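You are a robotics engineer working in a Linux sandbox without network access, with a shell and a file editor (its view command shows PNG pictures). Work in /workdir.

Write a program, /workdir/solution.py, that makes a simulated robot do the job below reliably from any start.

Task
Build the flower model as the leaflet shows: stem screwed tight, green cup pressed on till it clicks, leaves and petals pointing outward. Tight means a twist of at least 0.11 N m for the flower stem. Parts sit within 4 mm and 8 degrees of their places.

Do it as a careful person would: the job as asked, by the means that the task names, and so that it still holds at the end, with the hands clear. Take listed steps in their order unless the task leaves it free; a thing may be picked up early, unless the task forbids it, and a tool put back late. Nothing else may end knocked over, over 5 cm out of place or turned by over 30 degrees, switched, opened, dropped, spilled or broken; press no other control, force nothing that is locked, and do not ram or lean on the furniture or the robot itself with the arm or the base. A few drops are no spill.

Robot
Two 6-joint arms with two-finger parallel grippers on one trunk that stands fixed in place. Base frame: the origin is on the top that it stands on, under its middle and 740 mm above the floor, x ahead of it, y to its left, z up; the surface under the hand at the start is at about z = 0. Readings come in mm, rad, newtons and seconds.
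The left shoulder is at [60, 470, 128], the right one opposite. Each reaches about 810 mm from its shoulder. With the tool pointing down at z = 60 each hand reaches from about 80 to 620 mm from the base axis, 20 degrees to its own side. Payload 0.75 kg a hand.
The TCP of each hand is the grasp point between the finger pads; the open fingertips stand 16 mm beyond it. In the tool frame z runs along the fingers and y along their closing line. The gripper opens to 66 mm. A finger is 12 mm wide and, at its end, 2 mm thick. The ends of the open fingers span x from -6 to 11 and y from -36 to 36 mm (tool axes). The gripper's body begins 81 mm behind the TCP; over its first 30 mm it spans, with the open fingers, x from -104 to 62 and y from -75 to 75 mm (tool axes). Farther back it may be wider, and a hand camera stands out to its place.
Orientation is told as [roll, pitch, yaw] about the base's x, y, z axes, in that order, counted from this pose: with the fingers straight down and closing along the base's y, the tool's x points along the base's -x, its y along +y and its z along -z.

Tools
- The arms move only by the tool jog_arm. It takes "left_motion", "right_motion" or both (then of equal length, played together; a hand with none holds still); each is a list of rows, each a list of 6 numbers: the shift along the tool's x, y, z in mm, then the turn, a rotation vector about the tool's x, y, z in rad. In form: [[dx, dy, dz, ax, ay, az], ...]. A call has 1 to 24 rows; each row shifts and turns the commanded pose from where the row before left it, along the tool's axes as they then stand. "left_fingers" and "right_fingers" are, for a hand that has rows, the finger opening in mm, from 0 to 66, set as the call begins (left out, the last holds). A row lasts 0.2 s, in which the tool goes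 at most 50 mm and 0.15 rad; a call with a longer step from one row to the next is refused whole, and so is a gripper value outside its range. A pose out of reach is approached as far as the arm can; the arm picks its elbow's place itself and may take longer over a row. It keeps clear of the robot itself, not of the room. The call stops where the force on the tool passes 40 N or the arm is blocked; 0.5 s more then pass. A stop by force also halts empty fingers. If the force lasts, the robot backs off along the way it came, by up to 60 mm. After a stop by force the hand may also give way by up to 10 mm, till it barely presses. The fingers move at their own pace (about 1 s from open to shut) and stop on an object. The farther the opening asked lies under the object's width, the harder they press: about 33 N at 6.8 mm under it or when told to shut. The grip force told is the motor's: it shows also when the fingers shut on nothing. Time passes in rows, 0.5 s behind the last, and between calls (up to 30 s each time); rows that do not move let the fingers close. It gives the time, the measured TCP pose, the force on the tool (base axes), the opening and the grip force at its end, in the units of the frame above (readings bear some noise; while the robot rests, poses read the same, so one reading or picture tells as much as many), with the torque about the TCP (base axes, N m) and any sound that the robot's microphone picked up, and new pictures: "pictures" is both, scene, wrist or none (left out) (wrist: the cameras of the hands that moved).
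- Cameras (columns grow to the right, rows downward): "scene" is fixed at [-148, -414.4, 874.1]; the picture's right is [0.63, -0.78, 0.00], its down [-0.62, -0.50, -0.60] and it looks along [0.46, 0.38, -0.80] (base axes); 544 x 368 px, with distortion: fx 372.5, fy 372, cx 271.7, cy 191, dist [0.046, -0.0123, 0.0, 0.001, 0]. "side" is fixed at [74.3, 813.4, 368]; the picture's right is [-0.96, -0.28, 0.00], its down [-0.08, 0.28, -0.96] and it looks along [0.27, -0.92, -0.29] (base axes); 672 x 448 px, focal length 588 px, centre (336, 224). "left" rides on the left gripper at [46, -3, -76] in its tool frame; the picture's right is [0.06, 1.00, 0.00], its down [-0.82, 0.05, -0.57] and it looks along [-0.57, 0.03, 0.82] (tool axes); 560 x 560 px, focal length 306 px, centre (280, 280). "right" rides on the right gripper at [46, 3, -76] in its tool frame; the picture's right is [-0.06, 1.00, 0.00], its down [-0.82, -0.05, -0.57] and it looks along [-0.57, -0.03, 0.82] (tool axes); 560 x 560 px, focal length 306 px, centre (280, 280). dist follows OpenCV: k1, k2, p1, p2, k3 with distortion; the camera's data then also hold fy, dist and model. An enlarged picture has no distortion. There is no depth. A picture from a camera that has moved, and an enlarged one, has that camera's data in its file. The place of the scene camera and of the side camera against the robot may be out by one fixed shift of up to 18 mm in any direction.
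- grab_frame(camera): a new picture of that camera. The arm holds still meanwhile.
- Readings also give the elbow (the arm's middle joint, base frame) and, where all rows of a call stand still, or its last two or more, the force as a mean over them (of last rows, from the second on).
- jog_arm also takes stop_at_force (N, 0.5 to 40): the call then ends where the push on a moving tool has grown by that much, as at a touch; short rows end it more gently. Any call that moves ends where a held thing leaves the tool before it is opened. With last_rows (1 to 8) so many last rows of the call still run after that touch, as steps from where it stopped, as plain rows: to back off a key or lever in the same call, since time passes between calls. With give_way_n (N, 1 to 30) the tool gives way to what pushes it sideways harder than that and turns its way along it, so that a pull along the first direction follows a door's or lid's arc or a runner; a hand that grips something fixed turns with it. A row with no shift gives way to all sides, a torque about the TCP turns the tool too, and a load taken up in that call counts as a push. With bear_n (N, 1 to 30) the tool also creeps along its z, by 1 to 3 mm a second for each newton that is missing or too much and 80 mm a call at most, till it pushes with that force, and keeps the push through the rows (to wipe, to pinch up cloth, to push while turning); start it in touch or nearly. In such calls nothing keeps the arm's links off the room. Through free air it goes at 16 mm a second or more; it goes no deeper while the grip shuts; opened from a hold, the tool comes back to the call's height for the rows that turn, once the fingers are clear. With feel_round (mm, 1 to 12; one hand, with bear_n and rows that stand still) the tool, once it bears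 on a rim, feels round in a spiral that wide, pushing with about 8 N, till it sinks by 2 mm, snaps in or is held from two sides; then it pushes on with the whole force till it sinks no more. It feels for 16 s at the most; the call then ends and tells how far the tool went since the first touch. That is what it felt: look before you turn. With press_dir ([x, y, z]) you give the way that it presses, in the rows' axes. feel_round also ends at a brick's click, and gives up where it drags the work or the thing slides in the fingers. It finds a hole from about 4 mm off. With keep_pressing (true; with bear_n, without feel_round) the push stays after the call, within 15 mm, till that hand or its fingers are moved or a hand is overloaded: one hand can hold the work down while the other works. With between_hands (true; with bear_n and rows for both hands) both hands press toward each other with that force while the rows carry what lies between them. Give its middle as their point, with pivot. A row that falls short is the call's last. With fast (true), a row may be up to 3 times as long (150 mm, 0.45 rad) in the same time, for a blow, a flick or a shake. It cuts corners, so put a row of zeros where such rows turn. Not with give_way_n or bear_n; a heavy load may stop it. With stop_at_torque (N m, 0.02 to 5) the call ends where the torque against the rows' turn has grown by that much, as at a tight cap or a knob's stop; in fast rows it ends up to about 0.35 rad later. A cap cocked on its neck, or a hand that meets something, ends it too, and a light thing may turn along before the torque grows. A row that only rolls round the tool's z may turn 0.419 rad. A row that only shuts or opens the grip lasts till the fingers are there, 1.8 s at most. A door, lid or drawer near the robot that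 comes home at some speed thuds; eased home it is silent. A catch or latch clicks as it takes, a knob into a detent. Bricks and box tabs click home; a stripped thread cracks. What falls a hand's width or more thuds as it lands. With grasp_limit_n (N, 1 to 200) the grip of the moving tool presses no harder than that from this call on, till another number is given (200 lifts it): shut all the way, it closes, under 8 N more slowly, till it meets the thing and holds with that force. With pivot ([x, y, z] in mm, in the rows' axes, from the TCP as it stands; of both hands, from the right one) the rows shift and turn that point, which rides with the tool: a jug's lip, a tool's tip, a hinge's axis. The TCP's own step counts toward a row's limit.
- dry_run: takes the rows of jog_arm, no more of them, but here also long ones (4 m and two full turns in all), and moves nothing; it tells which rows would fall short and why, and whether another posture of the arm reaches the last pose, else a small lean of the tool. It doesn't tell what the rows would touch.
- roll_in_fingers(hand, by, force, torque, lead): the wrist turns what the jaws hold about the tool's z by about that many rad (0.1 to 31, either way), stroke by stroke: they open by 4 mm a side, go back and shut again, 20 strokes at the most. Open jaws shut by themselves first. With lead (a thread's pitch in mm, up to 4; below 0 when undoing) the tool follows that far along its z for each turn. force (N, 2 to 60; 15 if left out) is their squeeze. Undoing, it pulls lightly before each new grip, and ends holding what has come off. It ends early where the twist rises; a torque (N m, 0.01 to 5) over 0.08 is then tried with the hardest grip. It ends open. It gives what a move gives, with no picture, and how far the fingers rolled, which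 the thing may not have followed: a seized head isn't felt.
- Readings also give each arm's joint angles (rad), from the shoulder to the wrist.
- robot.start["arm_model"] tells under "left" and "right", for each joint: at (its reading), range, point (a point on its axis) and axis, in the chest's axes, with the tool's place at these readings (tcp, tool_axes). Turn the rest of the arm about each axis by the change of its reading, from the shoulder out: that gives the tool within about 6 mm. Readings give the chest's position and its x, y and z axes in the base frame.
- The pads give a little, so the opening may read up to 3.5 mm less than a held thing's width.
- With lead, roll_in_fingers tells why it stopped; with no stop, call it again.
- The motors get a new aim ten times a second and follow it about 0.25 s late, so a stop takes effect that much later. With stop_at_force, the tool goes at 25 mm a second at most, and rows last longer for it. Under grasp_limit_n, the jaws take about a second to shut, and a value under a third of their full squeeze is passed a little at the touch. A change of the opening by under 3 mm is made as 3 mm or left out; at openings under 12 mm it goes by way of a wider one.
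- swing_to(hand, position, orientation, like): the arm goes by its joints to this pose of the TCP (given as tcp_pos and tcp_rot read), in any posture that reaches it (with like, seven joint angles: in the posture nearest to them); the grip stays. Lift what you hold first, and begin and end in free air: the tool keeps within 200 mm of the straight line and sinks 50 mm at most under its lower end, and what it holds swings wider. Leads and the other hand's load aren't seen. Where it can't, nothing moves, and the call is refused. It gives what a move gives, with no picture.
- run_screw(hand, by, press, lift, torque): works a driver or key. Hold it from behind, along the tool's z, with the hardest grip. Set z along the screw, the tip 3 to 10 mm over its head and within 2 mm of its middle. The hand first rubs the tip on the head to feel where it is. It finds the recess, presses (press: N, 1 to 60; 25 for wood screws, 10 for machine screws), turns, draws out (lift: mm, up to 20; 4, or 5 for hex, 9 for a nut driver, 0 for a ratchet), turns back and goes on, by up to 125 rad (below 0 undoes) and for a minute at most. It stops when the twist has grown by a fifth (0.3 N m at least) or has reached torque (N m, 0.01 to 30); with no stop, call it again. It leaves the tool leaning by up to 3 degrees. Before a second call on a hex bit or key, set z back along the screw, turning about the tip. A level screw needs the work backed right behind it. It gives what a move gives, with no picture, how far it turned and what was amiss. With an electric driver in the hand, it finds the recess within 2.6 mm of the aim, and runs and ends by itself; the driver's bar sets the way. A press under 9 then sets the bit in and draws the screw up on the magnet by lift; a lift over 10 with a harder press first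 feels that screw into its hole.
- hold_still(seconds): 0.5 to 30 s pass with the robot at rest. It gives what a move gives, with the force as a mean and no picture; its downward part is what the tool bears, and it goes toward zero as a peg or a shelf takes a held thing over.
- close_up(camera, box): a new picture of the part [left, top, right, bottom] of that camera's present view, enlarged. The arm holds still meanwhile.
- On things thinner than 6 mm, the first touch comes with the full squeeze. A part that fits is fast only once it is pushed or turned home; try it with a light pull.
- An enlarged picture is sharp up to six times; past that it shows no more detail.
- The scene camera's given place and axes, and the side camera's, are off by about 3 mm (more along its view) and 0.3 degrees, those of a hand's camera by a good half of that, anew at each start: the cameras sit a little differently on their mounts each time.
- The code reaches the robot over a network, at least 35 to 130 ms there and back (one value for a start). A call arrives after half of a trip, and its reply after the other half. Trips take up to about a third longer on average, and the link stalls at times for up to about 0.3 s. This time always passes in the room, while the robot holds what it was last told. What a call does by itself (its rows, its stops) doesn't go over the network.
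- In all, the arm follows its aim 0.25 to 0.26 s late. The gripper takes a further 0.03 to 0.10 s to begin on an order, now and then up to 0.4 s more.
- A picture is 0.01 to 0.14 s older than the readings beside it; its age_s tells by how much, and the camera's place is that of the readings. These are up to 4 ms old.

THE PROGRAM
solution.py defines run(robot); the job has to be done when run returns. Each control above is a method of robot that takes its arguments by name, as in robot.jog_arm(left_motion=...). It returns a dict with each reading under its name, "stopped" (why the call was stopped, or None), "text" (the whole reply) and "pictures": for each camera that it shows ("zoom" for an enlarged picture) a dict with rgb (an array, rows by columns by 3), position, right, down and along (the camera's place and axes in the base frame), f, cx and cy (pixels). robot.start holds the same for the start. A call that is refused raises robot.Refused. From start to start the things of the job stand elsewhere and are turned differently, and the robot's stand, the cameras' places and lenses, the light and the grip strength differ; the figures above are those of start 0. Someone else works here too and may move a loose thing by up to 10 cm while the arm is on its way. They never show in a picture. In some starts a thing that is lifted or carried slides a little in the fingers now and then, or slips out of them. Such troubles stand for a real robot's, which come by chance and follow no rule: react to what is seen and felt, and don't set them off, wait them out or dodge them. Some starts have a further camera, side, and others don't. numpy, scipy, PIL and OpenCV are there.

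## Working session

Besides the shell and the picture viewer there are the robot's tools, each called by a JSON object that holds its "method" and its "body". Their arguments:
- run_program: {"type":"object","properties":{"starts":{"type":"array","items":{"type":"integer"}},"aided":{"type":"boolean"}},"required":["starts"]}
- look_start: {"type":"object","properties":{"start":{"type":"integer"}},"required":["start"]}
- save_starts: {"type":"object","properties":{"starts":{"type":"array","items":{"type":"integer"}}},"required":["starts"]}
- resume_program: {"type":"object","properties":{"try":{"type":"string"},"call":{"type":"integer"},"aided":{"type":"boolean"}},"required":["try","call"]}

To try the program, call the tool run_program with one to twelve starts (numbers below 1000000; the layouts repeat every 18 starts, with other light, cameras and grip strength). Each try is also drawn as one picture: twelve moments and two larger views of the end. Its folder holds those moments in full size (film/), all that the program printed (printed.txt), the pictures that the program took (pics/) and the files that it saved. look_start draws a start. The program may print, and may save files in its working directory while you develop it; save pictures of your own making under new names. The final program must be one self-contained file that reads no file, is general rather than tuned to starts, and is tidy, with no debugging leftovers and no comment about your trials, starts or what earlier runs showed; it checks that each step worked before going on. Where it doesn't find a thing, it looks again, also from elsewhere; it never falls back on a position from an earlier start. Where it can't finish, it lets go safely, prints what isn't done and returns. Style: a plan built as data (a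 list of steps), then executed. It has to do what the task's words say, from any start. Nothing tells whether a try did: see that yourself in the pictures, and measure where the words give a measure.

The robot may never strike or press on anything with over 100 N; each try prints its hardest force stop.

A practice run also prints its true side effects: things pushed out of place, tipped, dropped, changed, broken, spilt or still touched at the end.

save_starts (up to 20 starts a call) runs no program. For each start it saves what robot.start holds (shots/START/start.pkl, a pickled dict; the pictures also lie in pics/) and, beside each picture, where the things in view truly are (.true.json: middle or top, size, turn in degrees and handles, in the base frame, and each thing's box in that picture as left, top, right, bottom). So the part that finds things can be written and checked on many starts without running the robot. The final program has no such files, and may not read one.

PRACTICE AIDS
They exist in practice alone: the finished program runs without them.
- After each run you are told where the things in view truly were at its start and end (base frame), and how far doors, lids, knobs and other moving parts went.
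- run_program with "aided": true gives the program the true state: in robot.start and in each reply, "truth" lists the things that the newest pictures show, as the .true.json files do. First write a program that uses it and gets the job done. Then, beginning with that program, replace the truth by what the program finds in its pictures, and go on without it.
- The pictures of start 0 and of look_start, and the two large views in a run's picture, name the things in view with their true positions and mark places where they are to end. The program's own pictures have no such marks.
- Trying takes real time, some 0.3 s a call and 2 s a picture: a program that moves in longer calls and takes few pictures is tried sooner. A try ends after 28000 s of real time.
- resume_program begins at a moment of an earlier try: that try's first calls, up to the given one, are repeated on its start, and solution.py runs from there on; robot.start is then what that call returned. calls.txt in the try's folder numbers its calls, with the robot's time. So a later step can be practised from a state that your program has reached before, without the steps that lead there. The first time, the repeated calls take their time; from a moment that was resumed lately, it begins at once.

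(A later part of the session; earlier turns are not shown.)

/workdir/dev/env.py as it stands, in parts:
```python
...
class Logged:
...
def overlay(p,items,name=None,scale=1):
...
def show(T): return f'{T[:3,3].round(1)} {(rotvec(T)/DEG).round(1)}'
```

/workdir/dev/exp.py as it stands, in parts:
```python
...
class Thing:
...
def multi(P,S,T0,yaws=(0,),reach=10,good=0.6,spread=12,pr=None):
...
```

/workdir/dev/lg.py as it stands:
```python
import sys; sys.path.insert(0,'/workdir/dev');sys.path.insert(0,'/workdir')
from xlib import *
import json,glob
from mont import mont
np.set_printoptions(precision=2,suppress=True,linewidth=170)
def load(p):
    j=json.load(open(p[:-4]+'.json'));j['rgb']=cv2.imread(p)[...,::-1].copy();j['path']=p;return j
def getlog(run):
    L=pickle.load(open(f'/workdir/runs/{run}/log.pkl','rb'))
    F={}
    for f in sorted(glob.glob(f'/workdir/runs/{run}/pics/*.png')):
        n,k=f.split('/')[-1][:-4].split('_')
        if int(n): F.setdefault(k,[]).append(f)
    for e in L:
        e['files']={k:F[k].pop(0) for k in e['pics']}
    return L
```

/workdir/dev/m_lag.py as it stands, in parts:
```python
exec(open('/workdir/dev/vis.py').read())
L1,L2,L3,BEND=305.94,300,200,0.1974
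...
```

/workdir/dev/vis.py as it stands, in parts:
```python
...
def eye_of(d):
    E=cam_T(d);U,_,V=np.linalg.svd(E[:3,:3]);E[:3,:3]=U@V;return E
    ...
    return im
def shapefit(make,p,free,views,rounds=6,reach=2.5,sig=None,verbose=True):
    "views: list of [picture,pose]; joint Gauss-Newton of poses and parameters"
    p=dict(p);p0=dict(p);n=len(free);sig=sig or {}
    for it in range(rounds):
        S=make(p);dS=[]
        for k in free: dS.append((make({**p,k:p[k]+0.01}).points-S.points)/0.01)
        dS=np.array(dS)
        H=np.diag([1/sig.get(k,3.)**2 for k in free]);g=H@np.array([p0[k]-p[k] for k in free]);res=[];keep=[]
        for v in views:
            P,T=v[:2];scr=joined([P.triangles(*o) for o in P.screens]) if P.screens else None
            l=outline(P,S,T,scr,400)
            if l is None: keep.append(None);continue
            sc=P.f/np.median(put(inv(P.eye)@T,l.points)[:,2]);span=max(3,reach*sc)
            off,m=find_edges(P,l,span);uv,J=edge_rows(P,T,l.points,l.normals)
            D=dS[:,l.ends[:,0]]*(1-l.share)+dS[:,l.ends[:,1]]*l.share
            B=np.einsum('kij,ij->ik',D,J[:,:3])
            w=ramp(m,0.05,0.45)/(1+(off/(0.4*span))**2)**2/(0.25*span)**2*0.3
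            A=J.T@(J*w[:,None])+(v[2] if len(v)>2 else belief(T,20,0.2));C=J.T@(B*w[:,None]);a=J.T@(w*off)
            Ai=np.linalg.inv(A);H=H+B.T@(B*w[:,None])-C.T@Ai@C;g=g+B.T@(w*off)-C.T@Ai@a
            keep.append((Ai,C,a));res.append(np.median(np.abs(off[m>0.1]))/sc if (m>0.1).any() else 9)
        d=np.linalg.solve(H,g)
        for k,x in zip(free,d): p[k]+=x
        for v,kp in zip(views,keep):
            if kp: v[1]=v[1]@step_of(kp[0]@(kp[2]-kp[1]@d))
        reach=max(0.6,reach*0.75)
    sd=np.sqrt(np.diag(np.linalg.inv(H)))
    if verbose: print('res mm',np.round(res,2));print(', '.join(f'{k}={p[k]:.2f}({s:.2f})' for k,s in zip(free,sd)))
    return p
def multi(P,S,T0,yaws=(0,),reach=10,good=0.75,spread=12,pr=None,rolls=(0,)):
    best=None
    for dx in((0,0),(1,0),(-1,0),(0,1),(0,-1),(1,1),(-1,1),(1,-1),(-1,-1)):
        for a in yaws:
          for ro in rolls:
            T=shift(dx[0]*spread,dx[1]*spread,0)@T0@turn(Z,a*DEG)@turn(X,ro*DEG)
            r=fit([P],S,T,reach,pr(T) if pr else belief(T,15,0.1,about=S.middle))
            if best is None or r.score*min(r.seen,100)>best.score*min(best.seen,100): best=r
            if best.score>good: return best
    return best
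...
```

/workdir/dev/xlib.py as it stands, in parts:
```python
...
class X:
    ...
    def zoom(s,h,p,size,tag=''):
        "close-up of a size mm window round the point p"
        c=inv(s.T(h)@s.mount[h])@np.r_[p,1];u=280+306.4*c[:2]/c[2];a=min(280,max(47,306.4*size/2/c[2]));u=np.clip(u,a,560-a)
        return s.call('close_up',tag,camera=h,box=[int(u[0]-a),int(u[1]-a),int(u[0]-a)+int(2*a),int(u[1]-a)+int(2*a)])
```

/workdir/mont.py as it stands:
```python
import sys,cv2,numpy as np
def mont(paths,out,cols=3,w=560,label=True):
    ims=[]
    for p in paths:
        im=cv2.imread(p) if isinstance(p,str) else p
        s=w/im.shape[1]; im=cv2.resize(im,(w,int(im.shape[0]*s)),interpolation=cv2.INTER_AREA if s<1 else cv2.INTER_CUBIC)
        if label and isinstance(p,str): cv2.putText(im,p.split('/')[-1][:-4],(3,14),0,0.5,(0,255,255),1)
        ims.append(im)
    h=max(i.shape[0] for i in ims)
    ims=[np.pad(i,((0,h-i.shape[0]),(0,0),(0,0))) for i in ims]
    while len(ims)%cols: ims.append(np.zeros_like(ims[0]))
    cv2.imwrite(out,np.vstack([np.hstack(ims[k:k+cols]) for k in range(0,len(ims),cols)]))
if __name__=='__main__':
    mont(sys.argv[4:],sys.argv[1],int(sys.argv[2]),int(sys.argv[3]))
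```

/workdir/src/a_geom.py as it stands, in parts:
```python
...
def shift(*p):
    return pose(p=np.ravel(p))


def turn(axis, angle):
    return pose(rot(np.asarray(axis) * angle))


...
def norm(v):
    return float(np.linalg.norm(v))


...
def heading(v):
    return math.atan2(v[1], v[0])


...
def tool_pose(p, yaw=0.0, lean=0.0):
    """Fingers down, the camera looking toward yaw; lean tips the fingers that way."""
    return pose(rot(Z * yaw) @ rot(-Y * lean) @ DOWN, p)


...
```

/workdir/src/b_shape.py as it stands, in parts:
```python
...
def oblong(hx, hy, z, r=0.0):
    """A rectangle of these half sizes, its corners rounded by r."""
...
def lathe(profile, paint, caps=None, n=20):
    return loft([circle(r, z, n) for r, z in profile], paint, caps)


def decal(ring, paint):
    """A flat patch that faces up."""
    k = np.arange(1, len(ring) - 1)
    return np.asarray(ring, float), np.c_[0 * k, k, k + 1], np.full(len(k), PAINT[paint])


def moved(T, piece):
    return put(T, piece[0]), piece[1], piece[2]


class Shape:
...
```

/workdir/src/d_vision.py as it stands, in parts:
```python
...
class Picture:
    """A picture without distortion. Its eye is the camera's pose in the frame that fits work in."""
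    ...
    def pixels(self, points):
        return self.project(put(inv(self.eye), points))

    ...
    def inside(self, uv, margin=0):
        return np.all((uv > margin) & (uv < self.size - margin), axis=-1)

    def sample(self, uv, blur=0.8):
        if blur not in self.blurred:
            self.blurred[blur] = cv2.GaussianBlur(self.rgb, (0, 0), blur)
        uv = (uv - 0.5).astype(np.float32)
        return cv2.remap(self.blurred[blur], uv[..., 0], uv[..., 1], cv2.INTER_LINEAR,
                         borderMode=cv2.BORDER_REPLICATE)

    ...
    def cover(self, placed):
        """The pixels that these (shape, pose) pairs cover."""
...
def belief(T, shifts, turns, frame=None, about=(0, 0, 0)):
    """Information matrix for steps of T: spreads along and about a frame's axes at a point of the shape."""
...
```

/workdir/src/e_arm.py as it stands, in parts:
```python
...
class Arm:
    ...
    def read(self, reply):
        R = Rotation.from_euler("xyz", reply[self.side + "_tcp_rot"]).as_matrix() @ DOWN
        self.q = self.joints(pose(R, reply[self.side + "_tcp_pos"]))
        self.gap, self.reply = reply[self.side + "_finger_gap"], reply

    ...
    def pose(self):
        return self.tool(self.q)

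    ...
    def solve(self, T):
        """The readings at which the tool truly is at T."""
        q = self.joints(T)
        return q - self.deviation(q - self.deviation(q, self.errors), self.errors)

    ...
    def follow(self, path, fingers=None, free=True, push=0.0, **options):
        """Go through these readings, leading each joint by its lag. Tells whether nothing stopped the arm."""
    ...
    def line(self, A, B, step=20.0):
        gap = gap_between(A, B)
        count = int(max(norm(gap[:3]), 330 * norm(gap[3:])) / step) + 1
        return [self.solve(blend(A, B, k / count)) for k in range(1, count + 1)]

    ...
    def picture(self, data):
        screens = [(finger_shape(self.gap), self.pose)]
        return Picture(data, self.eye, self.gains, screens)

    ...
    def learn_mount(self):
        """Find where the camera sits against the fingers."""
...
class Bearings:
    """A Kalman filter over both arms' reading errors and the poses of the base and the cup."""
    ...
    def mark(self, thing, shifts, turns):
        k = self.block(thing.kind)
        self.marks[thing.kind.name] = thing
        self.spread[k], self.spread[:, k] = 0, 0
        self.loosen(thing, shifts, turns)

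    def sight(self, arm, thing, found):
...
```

View /workdir/v/a.png

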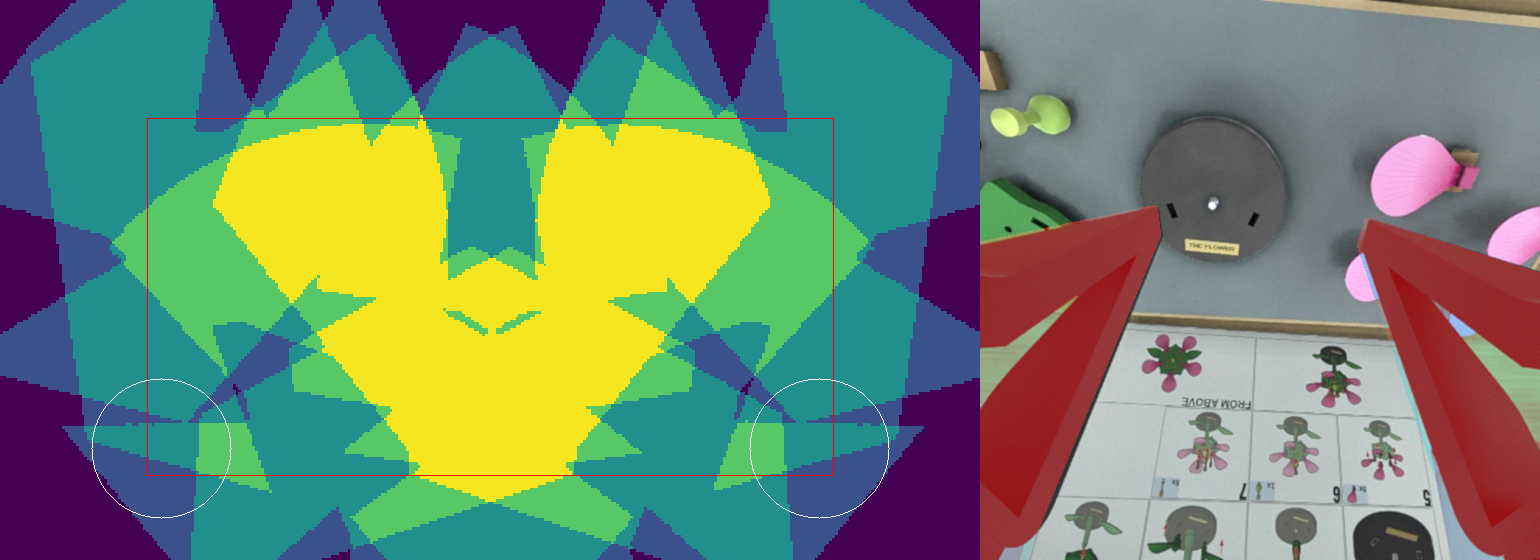

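```bash
cd /workdir; mkdir -p dev/survey; cat > solution.py <<'E'
exec(open('/workdir/dev/exp.py').read())
VIEWS=((5,300,330,-90,-5),(-25,330,330,70,0),(-55,340,320,0,5),(-65,330,320,-90,10),(-85,280,330,100,-10))
def run(robot):
    R=Logged(robot);A=[Arm(R,'left'),Arm(R,'right')];out=[];st=os.getcwd().split('start')[-1]
    V=lambda a,sg,b,rad,z,yaw,lean:a.solve(tool_pose(a.shoulder*[1,1,0]+rot(Z*sg*b*DEG)@X*rad+Z*z,sg*(b+yaw)*DEG,lean*DEG))
    for a,sg in zip(A,(1,-1)): a.follow([V(a,sg,*VIEWS[0])],fingers=66)
    for a,sg in zip(A,(1,-1)):
        f=a.learn_mount()
        for k in (0,3,2,1,4):
            if k: a.follow([V(a,sg,*VIEWS[k])])
            d=R.grab_frame(camera=a.side)['pictures'][a.side];out.append((a.side,a.q,a.gap,a.mount,d))
        a.follow([V(a,sg,*VIEWS[0])])
    pickle.dump(out,open(f'/workdir/dev/survey/{st}.pkl','wb'))
E
```

```text
(no output)
```

{"method": "run_program", "body": {"starts": [0,1,3,7,10,12]}}

```text
start 0: the program ran to its end; ended at 37 s after 24 calls; force stops 0; side effects: none; picture: runs/020_start0/film.png
truly, at the start (base frame, mm): flower model base middle [338.0, -11.0, 26.0], turned 87.0 degrees; model petal middle [213.0, 347.0, 5.0], turned 25.0 degrees; model petal middle [345.0, 284.0, 35.0], turned -90.0 degrees; model petal middle [430.0, 284.0, 35.0], turned -90.0 degrees; model petal middle [300.0, 164.0, 35.0], turned -90.0 degrees; model petal middle [390.0, 164.0, 35.0], turned -90.0 degrees; model leaf middle [460.0, -340.0, 41.0], turned -90.0 degrees; model leaf middle [341.0, -431.0, 3.0], turned -166.0 degrees; model stamen middle [253.0, -195.0, 44.0], turned -90.0 degrees; model stamen middle [253.0, -237.0, 44.0], turned -90.0 degrees; model stamen middle [253.0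, -279.0, 44.0], turned -90.0 degrees; model stamen middle [253.0, -321.0, 44.0], turned -90.0 degrees; model stamen middle [253.0, -363.0, 44.0], turned -90.0 degrees; model pistil middle [278.0, -137.0, 47.0], turned 37.0 degrees; flower stem middle [305.0, -230.0, 67.0], turned -90.0 degrees; sepal cup middle [400.0, -195.0, 34.0], turned -90.0 degrees
truly, at the end (base frame, mm): flower model base middle [338.0, -11.0, 26.0], turned 87.0 degrees; model petal middle [213.0, 347.0, 5.0], turned 25.0 degrees; model petal middle [345.0, 284.0, 35.0], turned -90.0 degrees; model petal middle [430.0, 284.0, 35.0], turned -90.0 degrees; model petal middle [300.0, 164.0, 35.0], turned -90.0 degrees; model petal middle [390.0, 164.0, 35.0], turned -90.0 degrees; model leaf middle [460.0, -340.0, 41.0], turned -90.0 degrees; model leaf middle [341.0, -431.0, 3.0], turned -166.0 degrees; model stamen middle [253.0, -195.0, 44.0], turned -90.0 degrees; model stamen middle [253.0, -237.0, 44.0], turned -90.0 degrees; model stamen middle [253.0, -279.0, 44.0], turned -90.0 degrees; model stamen middle [253.0, -321.0, 44.0], turned -90.0 degrees; model stamen middle [253.0, -363.0, 44.0], turned -90.0 degrees; model pistil middle [278.0, -137.0, 47.0], turned 37.0 degrees; flower stem middle [305.0, -230.0, 67.0], turned -90.0 degrees; sepal cup middle [400.0, -195.0, 34.0], turned -90.0 degrees

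start 1: the program ran to its end; ended at 37 s after 24 calls; force stops 0; side effects: none; picture: runs/020_start1/film.png
truly, at the start (base frame, mm): flower model base middle [332.0, 121.0, 26.0], turned -175.0 degrees; model petal middle [126.0, 320.0, 4.0], turned -31.0 degrees; model petal middle [343.0, 392.0, 35.0], turned -90.0 degrees; model petal middle [510.0, 430.0, 5.0], turned 116.0 degrees; model petal middle [297.0, 272.0, 35.0], turned -90.0 degrees; model petal middle [387.0, 272.0, 35.0], turned -90.0 degrees; model leaf middle [474.0, -306.0, 7.0], turned 96.0 degrees; model leaf middle [391.0, -233.0, 41.0], turned -90.0 degrees; model stamen middle [249.0, -87.0, 44.0], turned -90.0 degrees; model stamen middle [249.0, -129.0, 44.0], turned -90.0 degrees; model stamen middle [249.0, -171.0, 44.0], turned -90.0 degrees; model stamen middle [249.0, -213.0, 44.0], turned -90.0 degrees; model stamen middle [248.0, -255.0, 44.0], turned -90.0 degrees; model pistil middle [296.0, -249.0, 47.0], turned -95.0 degrees; flower stem middle [301.0, -122.0, 67.0], turned -90.0 degrees; sepal cup middle [396.0, -87.0, 34.0], turned -90.0 degrees
truly, at the end (base frame, mm): flower model base middle [332.0, 121.0, 26.0], turned -175.0 degrees; model petal middle [126.0, 320.0, 4.0], turned -31.0 degrees; model petal middle [343.0, 392.0, 35.0], turned -90.0 degrees; model petal middle [510.0, 430.0, 5.0], turned 116.0 degrees; model petal middle [297.0, 272.0, 35.0], turned -90.0 degrees; model petal middle [387.0, 272.0, 35.0], turned -90.0 degrees; model leaf middle [474.0, -306.0, 7.0], turned 96.0 degrees; model leaf middle [391.0, -233.0, 41.0], turned -90.0 degrees; model stamen middle [249.0, -87.0, 44.0], turned -90.0 degrees;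 model stamen middle [249.0, -129.0, 44.0], turned -90.0 degrees; model stamen middle [249.0, -171.0, 44.0], turned -90.0 degrees; model stamen middle [249.0, -213.0, 44.0], turned -90.0 degrees; model stamen middle [248.0, -255.0, 44.0], turned -90.0 degrees; model pistil middle [296.0, -249.0, 47.0], turned -95.0 degrees; flower stem middle [301.0, -122.0, 67.0], turned -90.0 degrees; sepal cup middle [396.0, -87.0, 34.0], turned -90.0 degrees

start 3: the program ran to its end; ended at 37 s after 24 calls; force stops 0; side effects: none; picture: runs/020_start3/film.png
truly, at the start (base frame, mm): flower model base middle [306.0, -46.0, 26.0], turned -90.0 degrees; model petal middle [194.0, 283.0, 8.0], turned -30.0 degrees; model petal middle [339.0, 347.0, 11.0], turned -37.0 degrees; model petal middle [485.0, 361.0, 8.0], turned -89.0 degrees; model petal middle [189.0, 155.0, 8.0], turned 30.0 degrees; model petal middle [386.0, 148.0, 35.0], turned -90.0 degrees; model leaf middle [457.0, -356.0, 41.0], turned -90.0 degrees; model leaf middle [392.0, -357.0, 41.0], turned -90.0 degrees; model stamen middle [250.0, -211.0, 44.0], turned -90.0 degrees; model stamen middle [250.0, -253.0, 44.0], turned -90.0 degrees; model stamen middle [250.0, -295.0, 44.0], turned -90.0 degrees; model stamen middle [250.0, -337.0, 44.0], turned -90.0 degrees; model stamen middle [250.0, -379.0, 44.0], turned -90.0 degrees; model pistil middle [251.0, -158.0, 47.0], turned 36.0 degrees; flower stem middle [302.0, -246.0, 67.0], turned -90.0 degrees; sepal cup middle [396.0, -211.0, 34.0], turned -90.0 degrees
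truly, at the end (base frame, mm): flower model base middle [306.0, -46.0, 26.0], turned -90.0 degrees; model petal middle [194.0, 283.0, 8.0], turned -30.0 degrees; model petal middle [339.0, 347.0, 11.0], turned -37.0 degrees; model petal middle [485.0, 361.0, 8.0], turned -89.0 degrees; model petal middle [189.0, 155.0, 8.0], turned 30.0 degrees; model petal middle [386.0, 148.0, 35.0], turned -90.0 degrees; model leaf middle [457.0, -356.0, 41.0], turned -90.0 degrees; model leaf middle [392.0, -357.0, 41.0], turned -90.0 degrees; model stamen middle [250.0, -211.0, 44.0], turned -90.0 degrees; model stamen middle [250.0, -253.0, 44.0], turned -90.0 degrees; model stamen middle [250.0, -295.0, 44.0], turned -90.0 degrees; model stamen middle [250.0, -337.0, 44.0], turned -90.0 degrees; model stamen middle [250.0, -379.0, 44.0], turned -90.0 degrees; model pistil middle [251.0, -158.0, 47.0], turned 36.0 degrees; flower stem middle [302.0, -246.0, 67.0], turned -90.0 degrees; sepal cup middle [396.0, -211.0, 34.0], turned -90.0 degrees

start 7: the program ran to its end; ended at 37 s after 24 calls; force stops 0; side effects: none; picture: runs/020_start7/film.png
truly, at the start (base frame, mm): flower model base middle [271.0, -22.0, 26.0], turned -19.0 degrees; model petal middle [194.0, 219.0, 8.0], turned -5.0 degrees; model petal middle [345.0, 284.0, 35.0], turned -90.0 degrees; model petal middle [496.0, 319.0, 5.0], turned 106.0 degrees; model petal middle [300.0, 164.0, 35.0], turned -90.0 degrees; model petal middle [390.0, 164.0, 35.0], turned -90.0 degrees; model leaf middle [460.0, -340.0, 41.0], turned -90.0 degrees; model leaf middle [395.0, -340.0, 41.0], turned -90.0 degrees; model stamen middle [253.0, -195.0, 44.0], turned -90.0 degrees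; model stamen middle [253.0, -237.0, 44.0], turned -90.0 degrees; model stamen middle [253.0, -279.0, 44.0], turned -90.0 degrees; model stamen middle [253.0, -321.0, 44.0], turned -90.0 degrees; model stamen middle [253.0, -363.0, 44.0], turned -90.0 degrees; model pistil middle [220.0, -485.0, 11.0], turned -174.0 degrees; flower stem middle [305.0, -230.0, 67.0], turned -90.0 degrees; sepal cup middle [400.0, -195.0, 34.0], turned -90.0 degrees
truly, at the end (base frame, mm): flower model base middle [271.0, -22.0, 26.0], turned -19.0 degrees; model petal middle [194.0, 219.0, 8.0], turned -5.0 degrees; model petal middle [345.0, 284.0, 35.0], turned -90.0 degrees; model petal middle [496.0, 319.0, 5.0], turned 106.0 degrees; model petal middle [300.0, 164.0, 35.0], turned -90.0 degrees; model petal middle [390.0, 164.0, 35.0], turned -90.0 degrees; model leaf middle [460.0, -340.0, 41.0], turned -90.0 degrees; model leaf middle [395.0, -340.0, 41.0], turned -90.0 degrees; model stamen middle [253.0, -195.0, 44.0], turned -90.0 degrees; model stamen middle [253.0, -237.0, 44.0], turned -90.0 degrees; model stamen middle [253.0, -279.0, 44.0], turned -90.0 degrees; model stamen middle [253.0, -321.0, 44.0], turned -90.0 degrees; model stamen middle [253.0, -363.0, 44.0], turned -90.0 degrees; model pistil middle [220.0, -485.0, 11.0], turned -174.0 degrees; flower stem middle [305.0, -230.0, 67.0], turned -90.0 degrees; sepal cup middle [400.0, -195.0, 34.0], turned -90.0 degrees

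start 10: the program ran to its end; ended at 37 s after 24 calls; force stops 0; side effects: none; picture: runs/020_start10/film.png
truly, at the start (base frame, mm): flower model base middle [363.0, 15.0, 26.0], turned -19.0 degrees; model petal middle [107.0, 178.0, 4.0], turned -91.0 degrees; model petal middle [345.0, 284.0, 35.0], turned -90.0 degrees; model petal middle [497.0, 357.0, 4.0], turned 118.0 degrees; model petal middle [300.0, 164.0, 35.0], turned -90.0 degrees; model petal middle [390.0, 164.0, 35.0], turned -90.0 degrees; model leaf middle [460.0, -340.0, 41.0], turned -90.0 degrees; model leaf middle [395.0, -340.0, 41.0], turned -90.0 degrees; model stamen middle [253.0, -195.0, 44.0], turned -90.0 degrees; model stamen middle [253.0, -237.0, 44.0], turned -90.0 degrees; model stamen middle [253.0, -279.0, 44.0], turned -90.0 degrees; model stamen middle [253.0, -321.0, 44.0], turned -90.0 degrees; model stamen middle [253.0, -363.0, 44.0], turned -90.0 degrees; model pistil middle [101.0, -333.0, 11.0], turned -88.0 degrees; flower stem middle [305.0, -230.0, 67.0], turned -90.0 degrees; sepal cup middle [400.0, -195.0, 34.0], turned -90.0 degrees
truly, at the end (base frame, mm): flower model base middle [363.0, 15.0, 26.0], turned -19.0 degrees; model petal middle [107.0, 178.0, 4.0], turned -91.0 degrees; model petal middle [345.0, 284.0, 35.0], turned -90.0 degrees; model petal middle [497.0, 357.0, 4.0], turned 118.0 degrees; model petal middle [300.0, 164.0, 35.0], turned -90.0 degrees; model petal middle [390.0, 164.0, 35.0], turned -90.0 degrees; model leaf middle [460.0, -340.0, 41.0], turned -90.0 degrees; model leaf middle [395.0, -340.0, 41.0], turned -90.0 degrees; model stamen middle [253.0, -195.0, 44.0], turned -90.0 degrees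; model stamen middle [253.0, -237.0, 44.0], turned -90.0 degrees; model stamen middle [253.0, -279.0, 44.0], turned -90.0 degrees; model stamen middle [253.0, -321.0, 44.0], turned -90.0 degrees; model stamen middle [253.0, -363.0, 44.0], turned -90.0 degrees; model pistil middle [101.0, -333.0, 11.0], turned -88.0 degrees; flower stem middle [305.0, -230.0, 67.0], turned -90.0 degrees; sepal cup middle [400.0, -195.0, 34.0], turned -90.0 degrees

start 12: the program ran to its end; ended at 37 s after 24 calls; force stops 0; side effects: none; picture: runs/020_start12/film.png
truly, at the start (base frame, mm): flower model base middle [205.0, 15.0, 26.0], turned -87.0 degrees; model petal middle [210.0, 334.0, 35.0], turned -90.0 degrees; model petal middle [295.0, 334.0, 35.0], turned -90.0 degrees; model petal middle [448.0, 409.0, 4.0], turned 122.0 degrees; model petal middle [250.0, 214.0, 35.0], turned -90.0 degrees; model petal middle [340.0, 214.0, 35.0], turned -90.0 degrees; model leaf middle [410.0, -290.0, 41.0], turned -90.0 degrees; model leaf middle [345.0, -290.0, 41.0], turned -90.0 degrees; model stamen middle [203.0, -145.0, 44.0], turned -90.0 degrees; model stamen middle [203.0, -187.0, 44.0], turned -90.0 degrees; model stamen middle [203.0, -229.0, 44.0], turned -90.0 degrees; model stamen middle [203.0, -271.0, 44.0], turned -90.0 degrees; model stamen middle [203.0, -313.0, 44.0], turned -90.0 degrees; model pistil middle [221.0, -446.0, 11.0], turned 5.0 degrees; flower stem middle [255.0, -180.0, 67.0], turned -90.0 degrees; sepal cup middle [350.0, -145.0, 34.0], turned -90.0 degrees
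truly, at the end (base frame, mm): flower model base middle [205.0, 15.0, 26.0], turned -87.0 degrees; model petal middle [210.0, 334.0, 35.0], turned -90.0 degrees; model petal middle [295.0, 334.0, 35.0], turned -90.0 degrees; model petal middle [448.0, 409.0, 4.0], turned 122.0 degrees; model petal middle [250.0, 214.0, 35.0], turned -90.0 degrees; model petal middle [340.0, 214.0, 35.0], turned -90.0 degrees; model leaf middle [410.0, -290.0, 41.0], turned -90.0 degrees; model leaf middle [345.0, -290.0, 41.0], turned -90.0 degrees; model stamen middle [203.0, -145.0, 44.0], turned -90.0 degrees; model stamen middle [203.0, -187.0, 44.0], turned -90.0 degrees; model stamen middle [203.0, -229.0, 44.0], turned -90.0 degrees; model stamen middle [203.0, -271.0, 44.0], turned -90.0 degrees; model stamen middle [203.0, -313.0, 44.0], turned -90.0 degrees; model pistil middle [221.0, -446.0, 11.0], turned 5.0 degrees; flower stem middle [255.0, -180.0, 67.0], turned -90.0 degrees; sepal cup middle [350.0, -145.0, 34.0], turned -90.0 degrees
```

```bash
cd /workdir; rm -f v/*.png; python mont.py v/a.png 5 390 $(ls runs/020_start3/pics/*_left.png | tail -5) $(ls runs/020_start3/pics/*_right.png | tail -5)
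```

```text
(no output)
```

View /workdir/v/a.png

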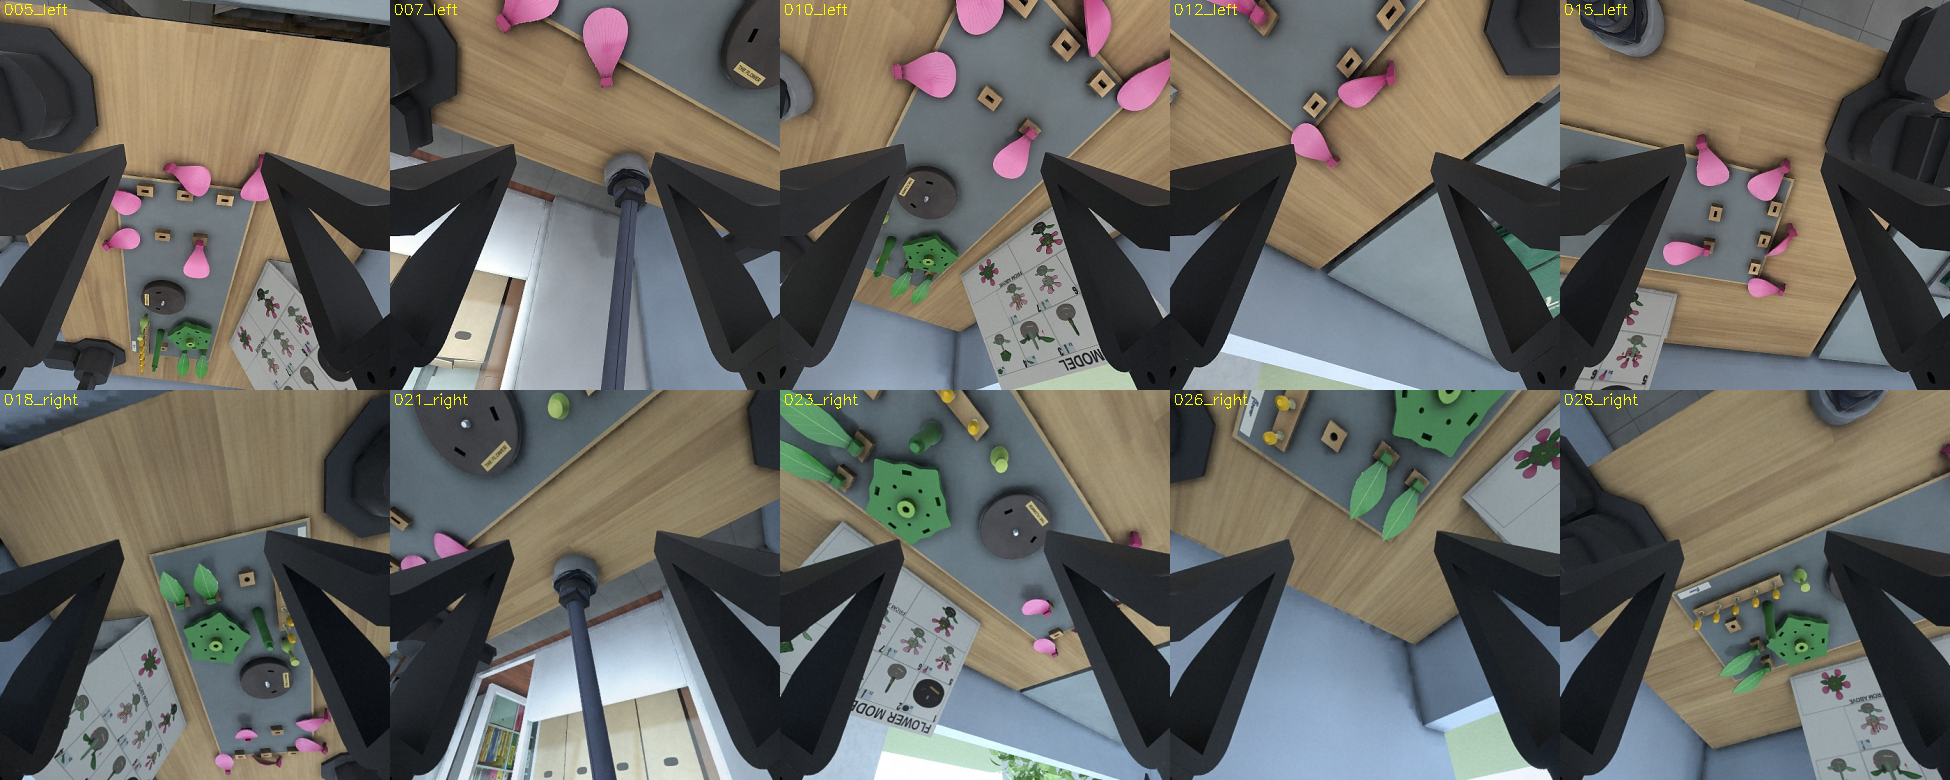

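```bash
cd /workdir; cat > dev/off.py <<'E'
exec(open('/workdir/dev/exp.py').read())
sys.path.insert(0,'/workdir')
from mont import mont
class Fake: pass
def truth(start,name):
    th={}
    for f in glob.glob(f'/workdir/shots/{start%18}/pics/*.true.json'):
        for t in json.load(open(f))['things']: th[(t['name'],tuple(t['centre']))]=t
    return [t for t in th.values() if name in t['name']]
def loadsurvey(st):
    r=Fake();r.start=pickle.load(open(f'/workdir/shots/{st%18}/start.pkl','rb'));A={s:Arm(r,s) for s in('left','right')}
    return A,pickle.load(open(f'/workdir/dev/survey/{st}.pkl','rb'))
def setview(A,v):
    a=A[v[0]];a.q,a.gap,a.mount=v[1:4];return a,a.picture(v[4])
E
cat > dev/m_tray.py <<'E'
exec(open('/workdir/dev/off.py').read())
outs=[]
for st in(0,3):
    A,V=loadsurvey(st);B=Bearings(list(A.values()));t=truth(st,'base')[0];c=truth(st,'cup')[0]
    base=Thing(BASE,shift(*t['centre'][:2],32)@turn(Z,(t['yaw']-90)*DEG));cup=Thing(CUP,shift(c['centre'][0]+7.4,c['centre'][1],44.5))
    B.mark(base,[.5,.5,.3],[.002,.002,.01]);B.mark(cup,[1,1,.5],[.004,.004,.03])
    for rep in range(2):
      for v in V:
        for th in(cup,base):
            a,P=setview(A,v);uv=P.pixels(th.pose[:3,3])
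            if not P.inside(uv,20) or P.cover(P.screens)[int(uv[1]),int(uv[0])]: continue
            f=multi(P,th.kind.shape,th.pose,yaws=(0,) if th is base else (0,36),reach=12,spread=20,good=0.5)
            if th is cup: f=f._replace(pose=f.pose@turn(Z,-round(heading((inv(cup.pose)@f.pose)[:3,0])/72/DEG)*72*DEG))
            if f.score>0.45: 
                chi=B.sight(a,th,f)
                if rep: print(st,v[0],th.kind.name,'%.2f'%f.score,f.seen,show(f.pose),'%.1f'%chi)
    print(show(cup.pose),show(base.pose))
    if st==0: pickle.dump([a.errors for a in A.values()],open('/workdir/dev/err0.pkl','wb'))
    for z in(8,22):
        ys,xs=np.meshgrid(np.arange(450,-450,-0.6),np.arange(620,180,-0.6));G=np.stack([xs,ys,0*xs+z],-1);acc=np.zeros(G.shape);best=np.full(xs.shape,1e9)
        for v in V:
            a,P=setview(A,v);uv=P.pixels(G);u=np.clip(uv,0,559).astype(int);loc=put(inv(P.eye),G);d=np.linalg.norm(loc,axis=-1)
            ok=P.inside(uv,2)&(loc[...,2]>0)&~cv2.dilate(P.cover(P.screens).astype(np.uint8),np.ones((15,15)))[u[...,1],u[...,0]].astype(bool)&(d<best)
            acc[ok]=P.sample(uv,0.3)[ok];best[ok]=d[ok]
        im=acc[...,::-1].astype(np.uint8).copy()
        for y in range(-400,401,50): cv2.line(im,(int((450-y)/0.6),0),(int((450-y)/0.6),900),(255,255,255),1);cv2.putText(im,str(y),(int((450-y)/0.6)+2,14),0,0.45,(0,0,255))
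        for x in range(200,601,50): cv2.line(im,(0,int((620-x)/0.6)),(1500,int((620-x)/0.6)),(255,255,255),1);cv2.putText(im,str(x),(2,int((620-x)/0.6)-2),0,0.45,(0,0,255))
        outs.append(im)
cv2.imwrite('/workdir/v/a.png',np.vstack([outs[0],outs[3]]))
E
rm -f v/*.png; python dev/m_tray.py
```

```text
0 left cup 0.87 196 [ 407.5 -197.2   43.8] [-0.1 -0.4  0.3] 0.5
0 left base 0.99 146 [338.2 -21.3  26.3] [ 0.4  0.2 -2.1] 13.0
0 left cup 0.97 253 [ 408.2 -194.2   45. ] [-0.2 -0.1 -0.4] 1.6
0 left base 0.89 210 [341.  -12.7  29. ] [-0.   0.1 -2.7] 3.9
0 right cup 0.98 309 [ 408.  -192.9   42.5] [0.5 0.2 0.4] 2.0
0 right base 0.89 151 [338.   -0.8  26.3] [-0.1  0.2 -2.5] 11.7
0 right cup 0.95 314 [ 409.4 -195.2   45. ] [ 0.1 -0.5  0.2] 1.8
0 right base 0.73 219 [341.1  -9.1  28.9] [ 0.1 -0.3 -2.4] 3.7
0 right cup 0.90 296 [ 407.7 -194.8   44.9] [0.2 0.2 0.2] 0.5
0 right cup 0.96 309 [ 408.  -196.7   43.5] [-0.  -0.2  0.1] 1.9
[ 408.3 -195.    44.6] [-0.  -0.2  0.2] [338.8 -10.9  32. ] [ 0.   0.  -2.6]
3 left cup 0.87 193 [ 404.4 -208.4   48.4] [-0.1 -0.1  0.8] 0.8
3 left base 0.96 141 [303.9 -53.2  28.5] [   0.8    0.3 -179.6] 6.5
3 left cup 0.99 247 [ 403.6 -208.2   47.9] [ 0.1 -0.8  0.8] 3.9
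3 left base 0.97 186 [305.8 -49.4  28.6] [   0.7   -0.3 -179.4] 3.3
3 right cup 0.97 319 [ 401.4 -205.2   52.3] [1.4 0.4 0.7] 21.7
3 right base 0.97 170 [303.  -35.4  28.9] [   0.4    0.6 -178.8] 19.9
3 right base 0.67 295 [308.7 -43.9  28.1] [   0.1    0.7 -179.3] 7.9
3 right cup 0.91 319 [ 406.2 -208.6   44.5] [ 0.3 -0.8  1. ] 5.0
3 right base 0.73 243 [307.1 -44.6  30.9] [   0.2   -0.3 -179.2] 1.4
3 right cup 0.95 311 [ 405.5 -210.9   44.4] [ 0.2 -0.5  0.6] 1.2
[ 404.7 -210.    44.9] [-0.1 -0.3  0.7] [306.4 -45.6  31.9] [   0.    -0.  -179.4]
```

View /workdir/v/a.png

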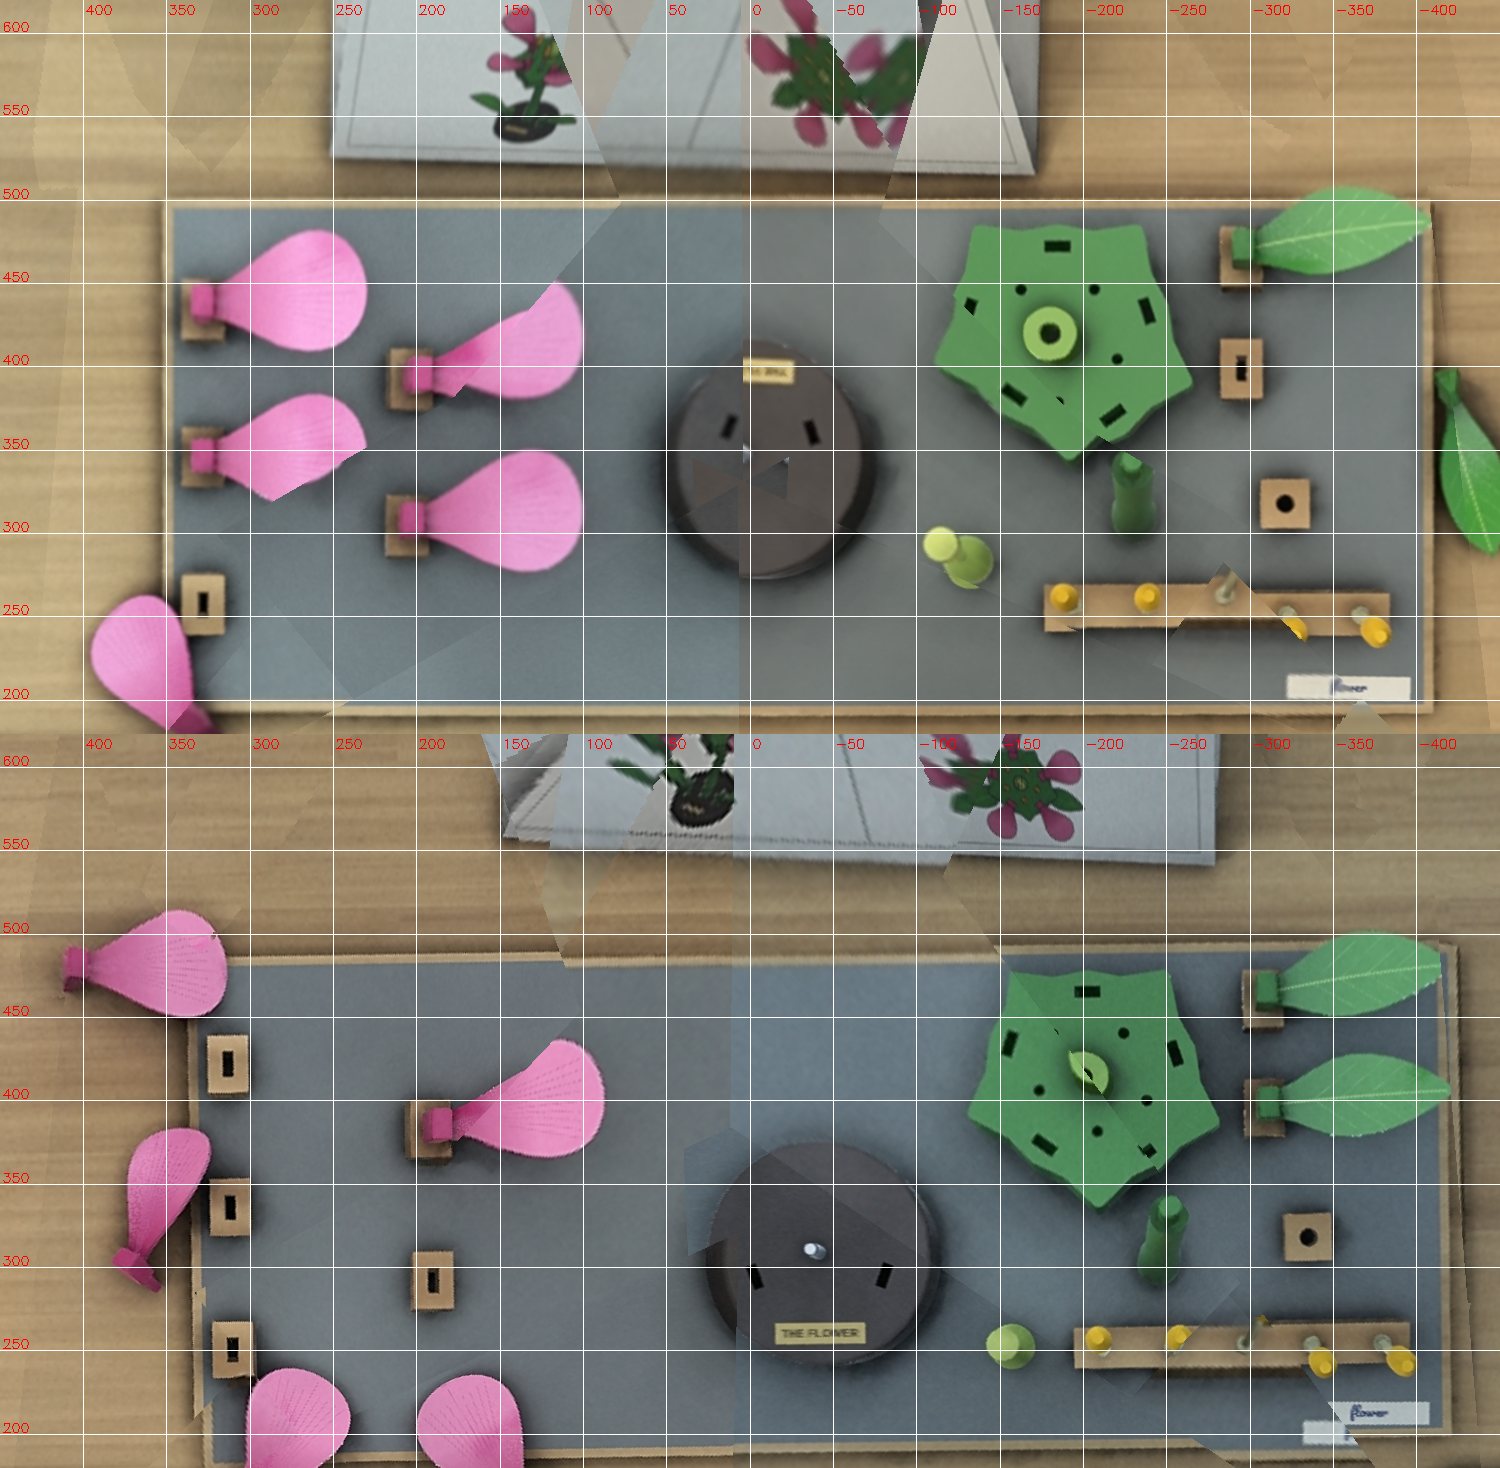

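```bash
cd /workdir; cat >> dev/off.py <<'E'
def pic(path):
    j=json.load(open(path[:-4]+'.json'));j['rgb']=cv2.imread(path)[...,::-1].copy();p=Picture(j,eye_of(j));p.path=path;return p
src=open('/workdir/dev/vis.py').read();exec(src[src.index('def shapefit'):src.index('def multi')])
E
cat > dev/m_base2.py <<'E'
exec(open('/workdir/dev/off.py').read())
def make(p):
    body=lathe([(p['rb'],-24),(p['rm'],-12),(p['rt'],-2),(p['rt']-0.6,-0.6),(p['rt']-2,0)],'slate',n=48)
    label=moved(shift(p['lx'],0,0),decal(oblong(p['lh'],p['lw'],0.1),'label'))
    slots=[moved(turn(Z,s*p['a']*DEG)@shift(p['sr'],0,0),decal(oblong(p['sx'],p['sy'],0.02),'hole')) for s in(1,-1)]
    stem=lathe([(p['r0'],0),(p['r1'],p['z1']),(p['r2'],p['z2']),(p['r3'],p['z3']),(p['r4'],p['z3']+.01),(p['r4'],116),(p['r4']-1,117)],'green',n=24)
    return Shape(body,label,*slots,stem)
p=dict(rb=64,rm=65,rt=65,lx=47,lh=6,lw=26,a=70,sr=40,sx=3.3,sy=7.3,r0=13,r1=13,z1=20,r2=9.4,z2=41,r3=9,z3=105,r4=5)
views=[]
for f in ('015_start0/pics/251','017_start0/pics/257','018_start0/pics/256'):
    fs=sorted(glob.glob(f'/workdir/runs/{f[:10]}/pics/*zoom.png'));P=pic(fs[0]);T=shift(340,-12,32)@turn(Z,-5*DEG)
    r=multi(P,make(p),T,reach=10,spread=10,good=0.7,pr=lambda T:belief(T,15,0.08));print(r.score,show(r.pose));views.append([P,r.pose])
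for f in sorted(glob.glob('/workdir/runs/014_start0/pics/*zoom.png')+glob.glob('/workdir/runs/013_start0/pics/*zoom.png')):
    P=pic(f)
    if not P.inside(P.pixels(np.array([340,-12,32.])),50): continue
    r=multi(P,make(p),shift(340,-12,32)@turn(Z,-5*DEG),reach=10,spread=10,good=0.6,pr=lambda T:belief(T,15,0.08));print(f,r.score,show(r.pose))
    if r.score>0.5: views.append([P,r.pose])
for rep in range(2): p=shapefit(make,p,list(p),views,rounds=8,reach=3-rep,verbose=rep)
S=make(p);print([round(fit([P],S,T,1).score,2) for P,T in views],[show(T) for P,T in views])
mont([overlay(P,[(S,T)]) for P,T in views[:6]],'/workdir/v/a.png',3,560)
E
rm -f v/*.png; python dev/m_base2.py
```

```text
0.8740592631814738 [339.7 -12.   34.3] [ 1.1 -1.3 -6.1]
0.8563109724783388 [341.9  -8.4  28.9] [ 0.8 -1.4 -6.1]
0.798692109514076 [342.8 -12.6  35.7] [ 0.9 -1.3 -6.4]
/workdir/runs/013_start0/pics/178_zoom.png 0.8257099753127524 [338.4 -14.4  35.5] [ 0.2  1.7 -9.1]
/workdir/runs/013_start0/pics/179_zoom.png 0.7152520390541438 [338.3 -14.4  35.5] [ 0.2  1.8 -9.1]
/workdir/runs/013_start0/pics/197_zoom.png 0.7860093834715359 [338.3 -14.4  34.9] [ 0.2  1.8 -9.1]
/workdir/runs/013_start0/pics/198_zoom.png 0.6959398212572262 [338.2 -14.2  35.2] [ 0.2  1.8 -9.1]
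/workdir/runs/013_start0/pics/208_zoom.png 0.7870777185642817 [338.1 -14.4  34.7] [ 0.2  1.8 -9.1]
/workdir/runs/013_start0/pics/209_zoom.png 0.6808097188838199 [338.3 -14.4  35. ] [ 0.2  1.9 -9.1]
/workdir/runs/014_start0/pics/218_zoom.png 0.735462024613813 [336.9 -18.1  34. ] [ 0.2  2.6 -9.2]
/workdir/runs/014_start0/pics/219_zoom.png 0.84467925371192 [337.1 -17.9  33.3] [ 0.5  2.3 -9.2]
/workdir/runs/014_start0/pics/227_zoom.png 0.015287751856291098 [353.6 -22.4  31.7] [ 0.6  0.1 -5. ]
/workdir/runs/014_start0/pics/229_zoom.png 0.36858433318445405 [342.3 -14.3  34.3] [ 0.2  1.4 -8.9]
/workdir/runs/014_start0/pics/230_zoom.png 0.32563130973712284 [341.9 -15.6  35.7] [ 0.2  1.9 -9.2]
/workdir/runs/014_start0/pics/235_zoom.png 0.3733657674382331 [343.2 -15.7  35.8] [ -0.4   1.6 -10. ]
/workdir/runs/014_start0/pics/236_zoom.png 0.3735024604131231 [343.1 -15.9  36. ] [-0.4  1.7 -9.8]
/workdir/runs/014_start0/pics/242_zoom.png 0.3809606094196171 [343.7 -15.7  35.9] [ -0.4   1.7 -10. ]
/workdir/runs/014_start0/pics/243_zoom.png 0.3829992259469007 [343.7 -15.8  36. ] [-0.3  1.8 -9.8]
/workdir/runs/014_start0/pics/253_zoom.png 0.3990091981064987 [344.3 -16.1  35.7] [ -0.3   1.7 -10.1]
res mm [0.12 0.12 0.13 0.09 0.04 0.04 0.04 0.04 0.04 0.07 0.07]
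rb=63.65(0.17), rm=65.39(0.10), rt=65.44(0.06), lx=46.92(0.05), lh=6.06(0.01), lw=26.06(0.04), a=70.14(0.05), sr=39.96(0.04), sx=3.28(0.02), sy=7.30(0.03), r0=12.92(0.03), r1=12.95(0.05), z1=21.23(0.43), r2=9.54(0.03), z2=41.61(0.43), r3=9.00(0.03), z3=105.10(0.06), r4=4.99(0.03)
[np.float64(0.89), np.float64(0.87), np.float64(0.78), np.float64(0.82), np.float64(0.84), np.float64(0.82), np.float64(0.84), np.float64(0.82), np.float64(0.85), np.float64(0.75), np.float64(0.92)] ['[340.3 -12.4  33.6] [ 1.1 -1.5 -6.2]', '[341.9  -8.6  28.6] [ 1.  -1.4 -6.1]', '[343.4 -12.7  35.1] [ 0.9 -1.3 -6.4]', '[338.4 -14.4  35.2] [ 0.2  1.5 -9.1]', '[338.4 -14.4  35. ] [ 0.2  1.6 -9.1]', '[338.4 -14.4  34.7] [ 0.2  1.7 -9.1]', '[338.3 -14.2  34.8] [ 0.2  1.6 -9.1]', '[338.2 -14.4  34.5] [ 0.2  1.7 -9.1]', '[338.4 -14.4  34.6] [ 0.2  1.7 -9.1]', '[337.1 -18.   33.3] [ 0.1  2.5 -9.1]', '[337.2 -17.9  33.1] [ 0.3  2.3 -9.1]']
```

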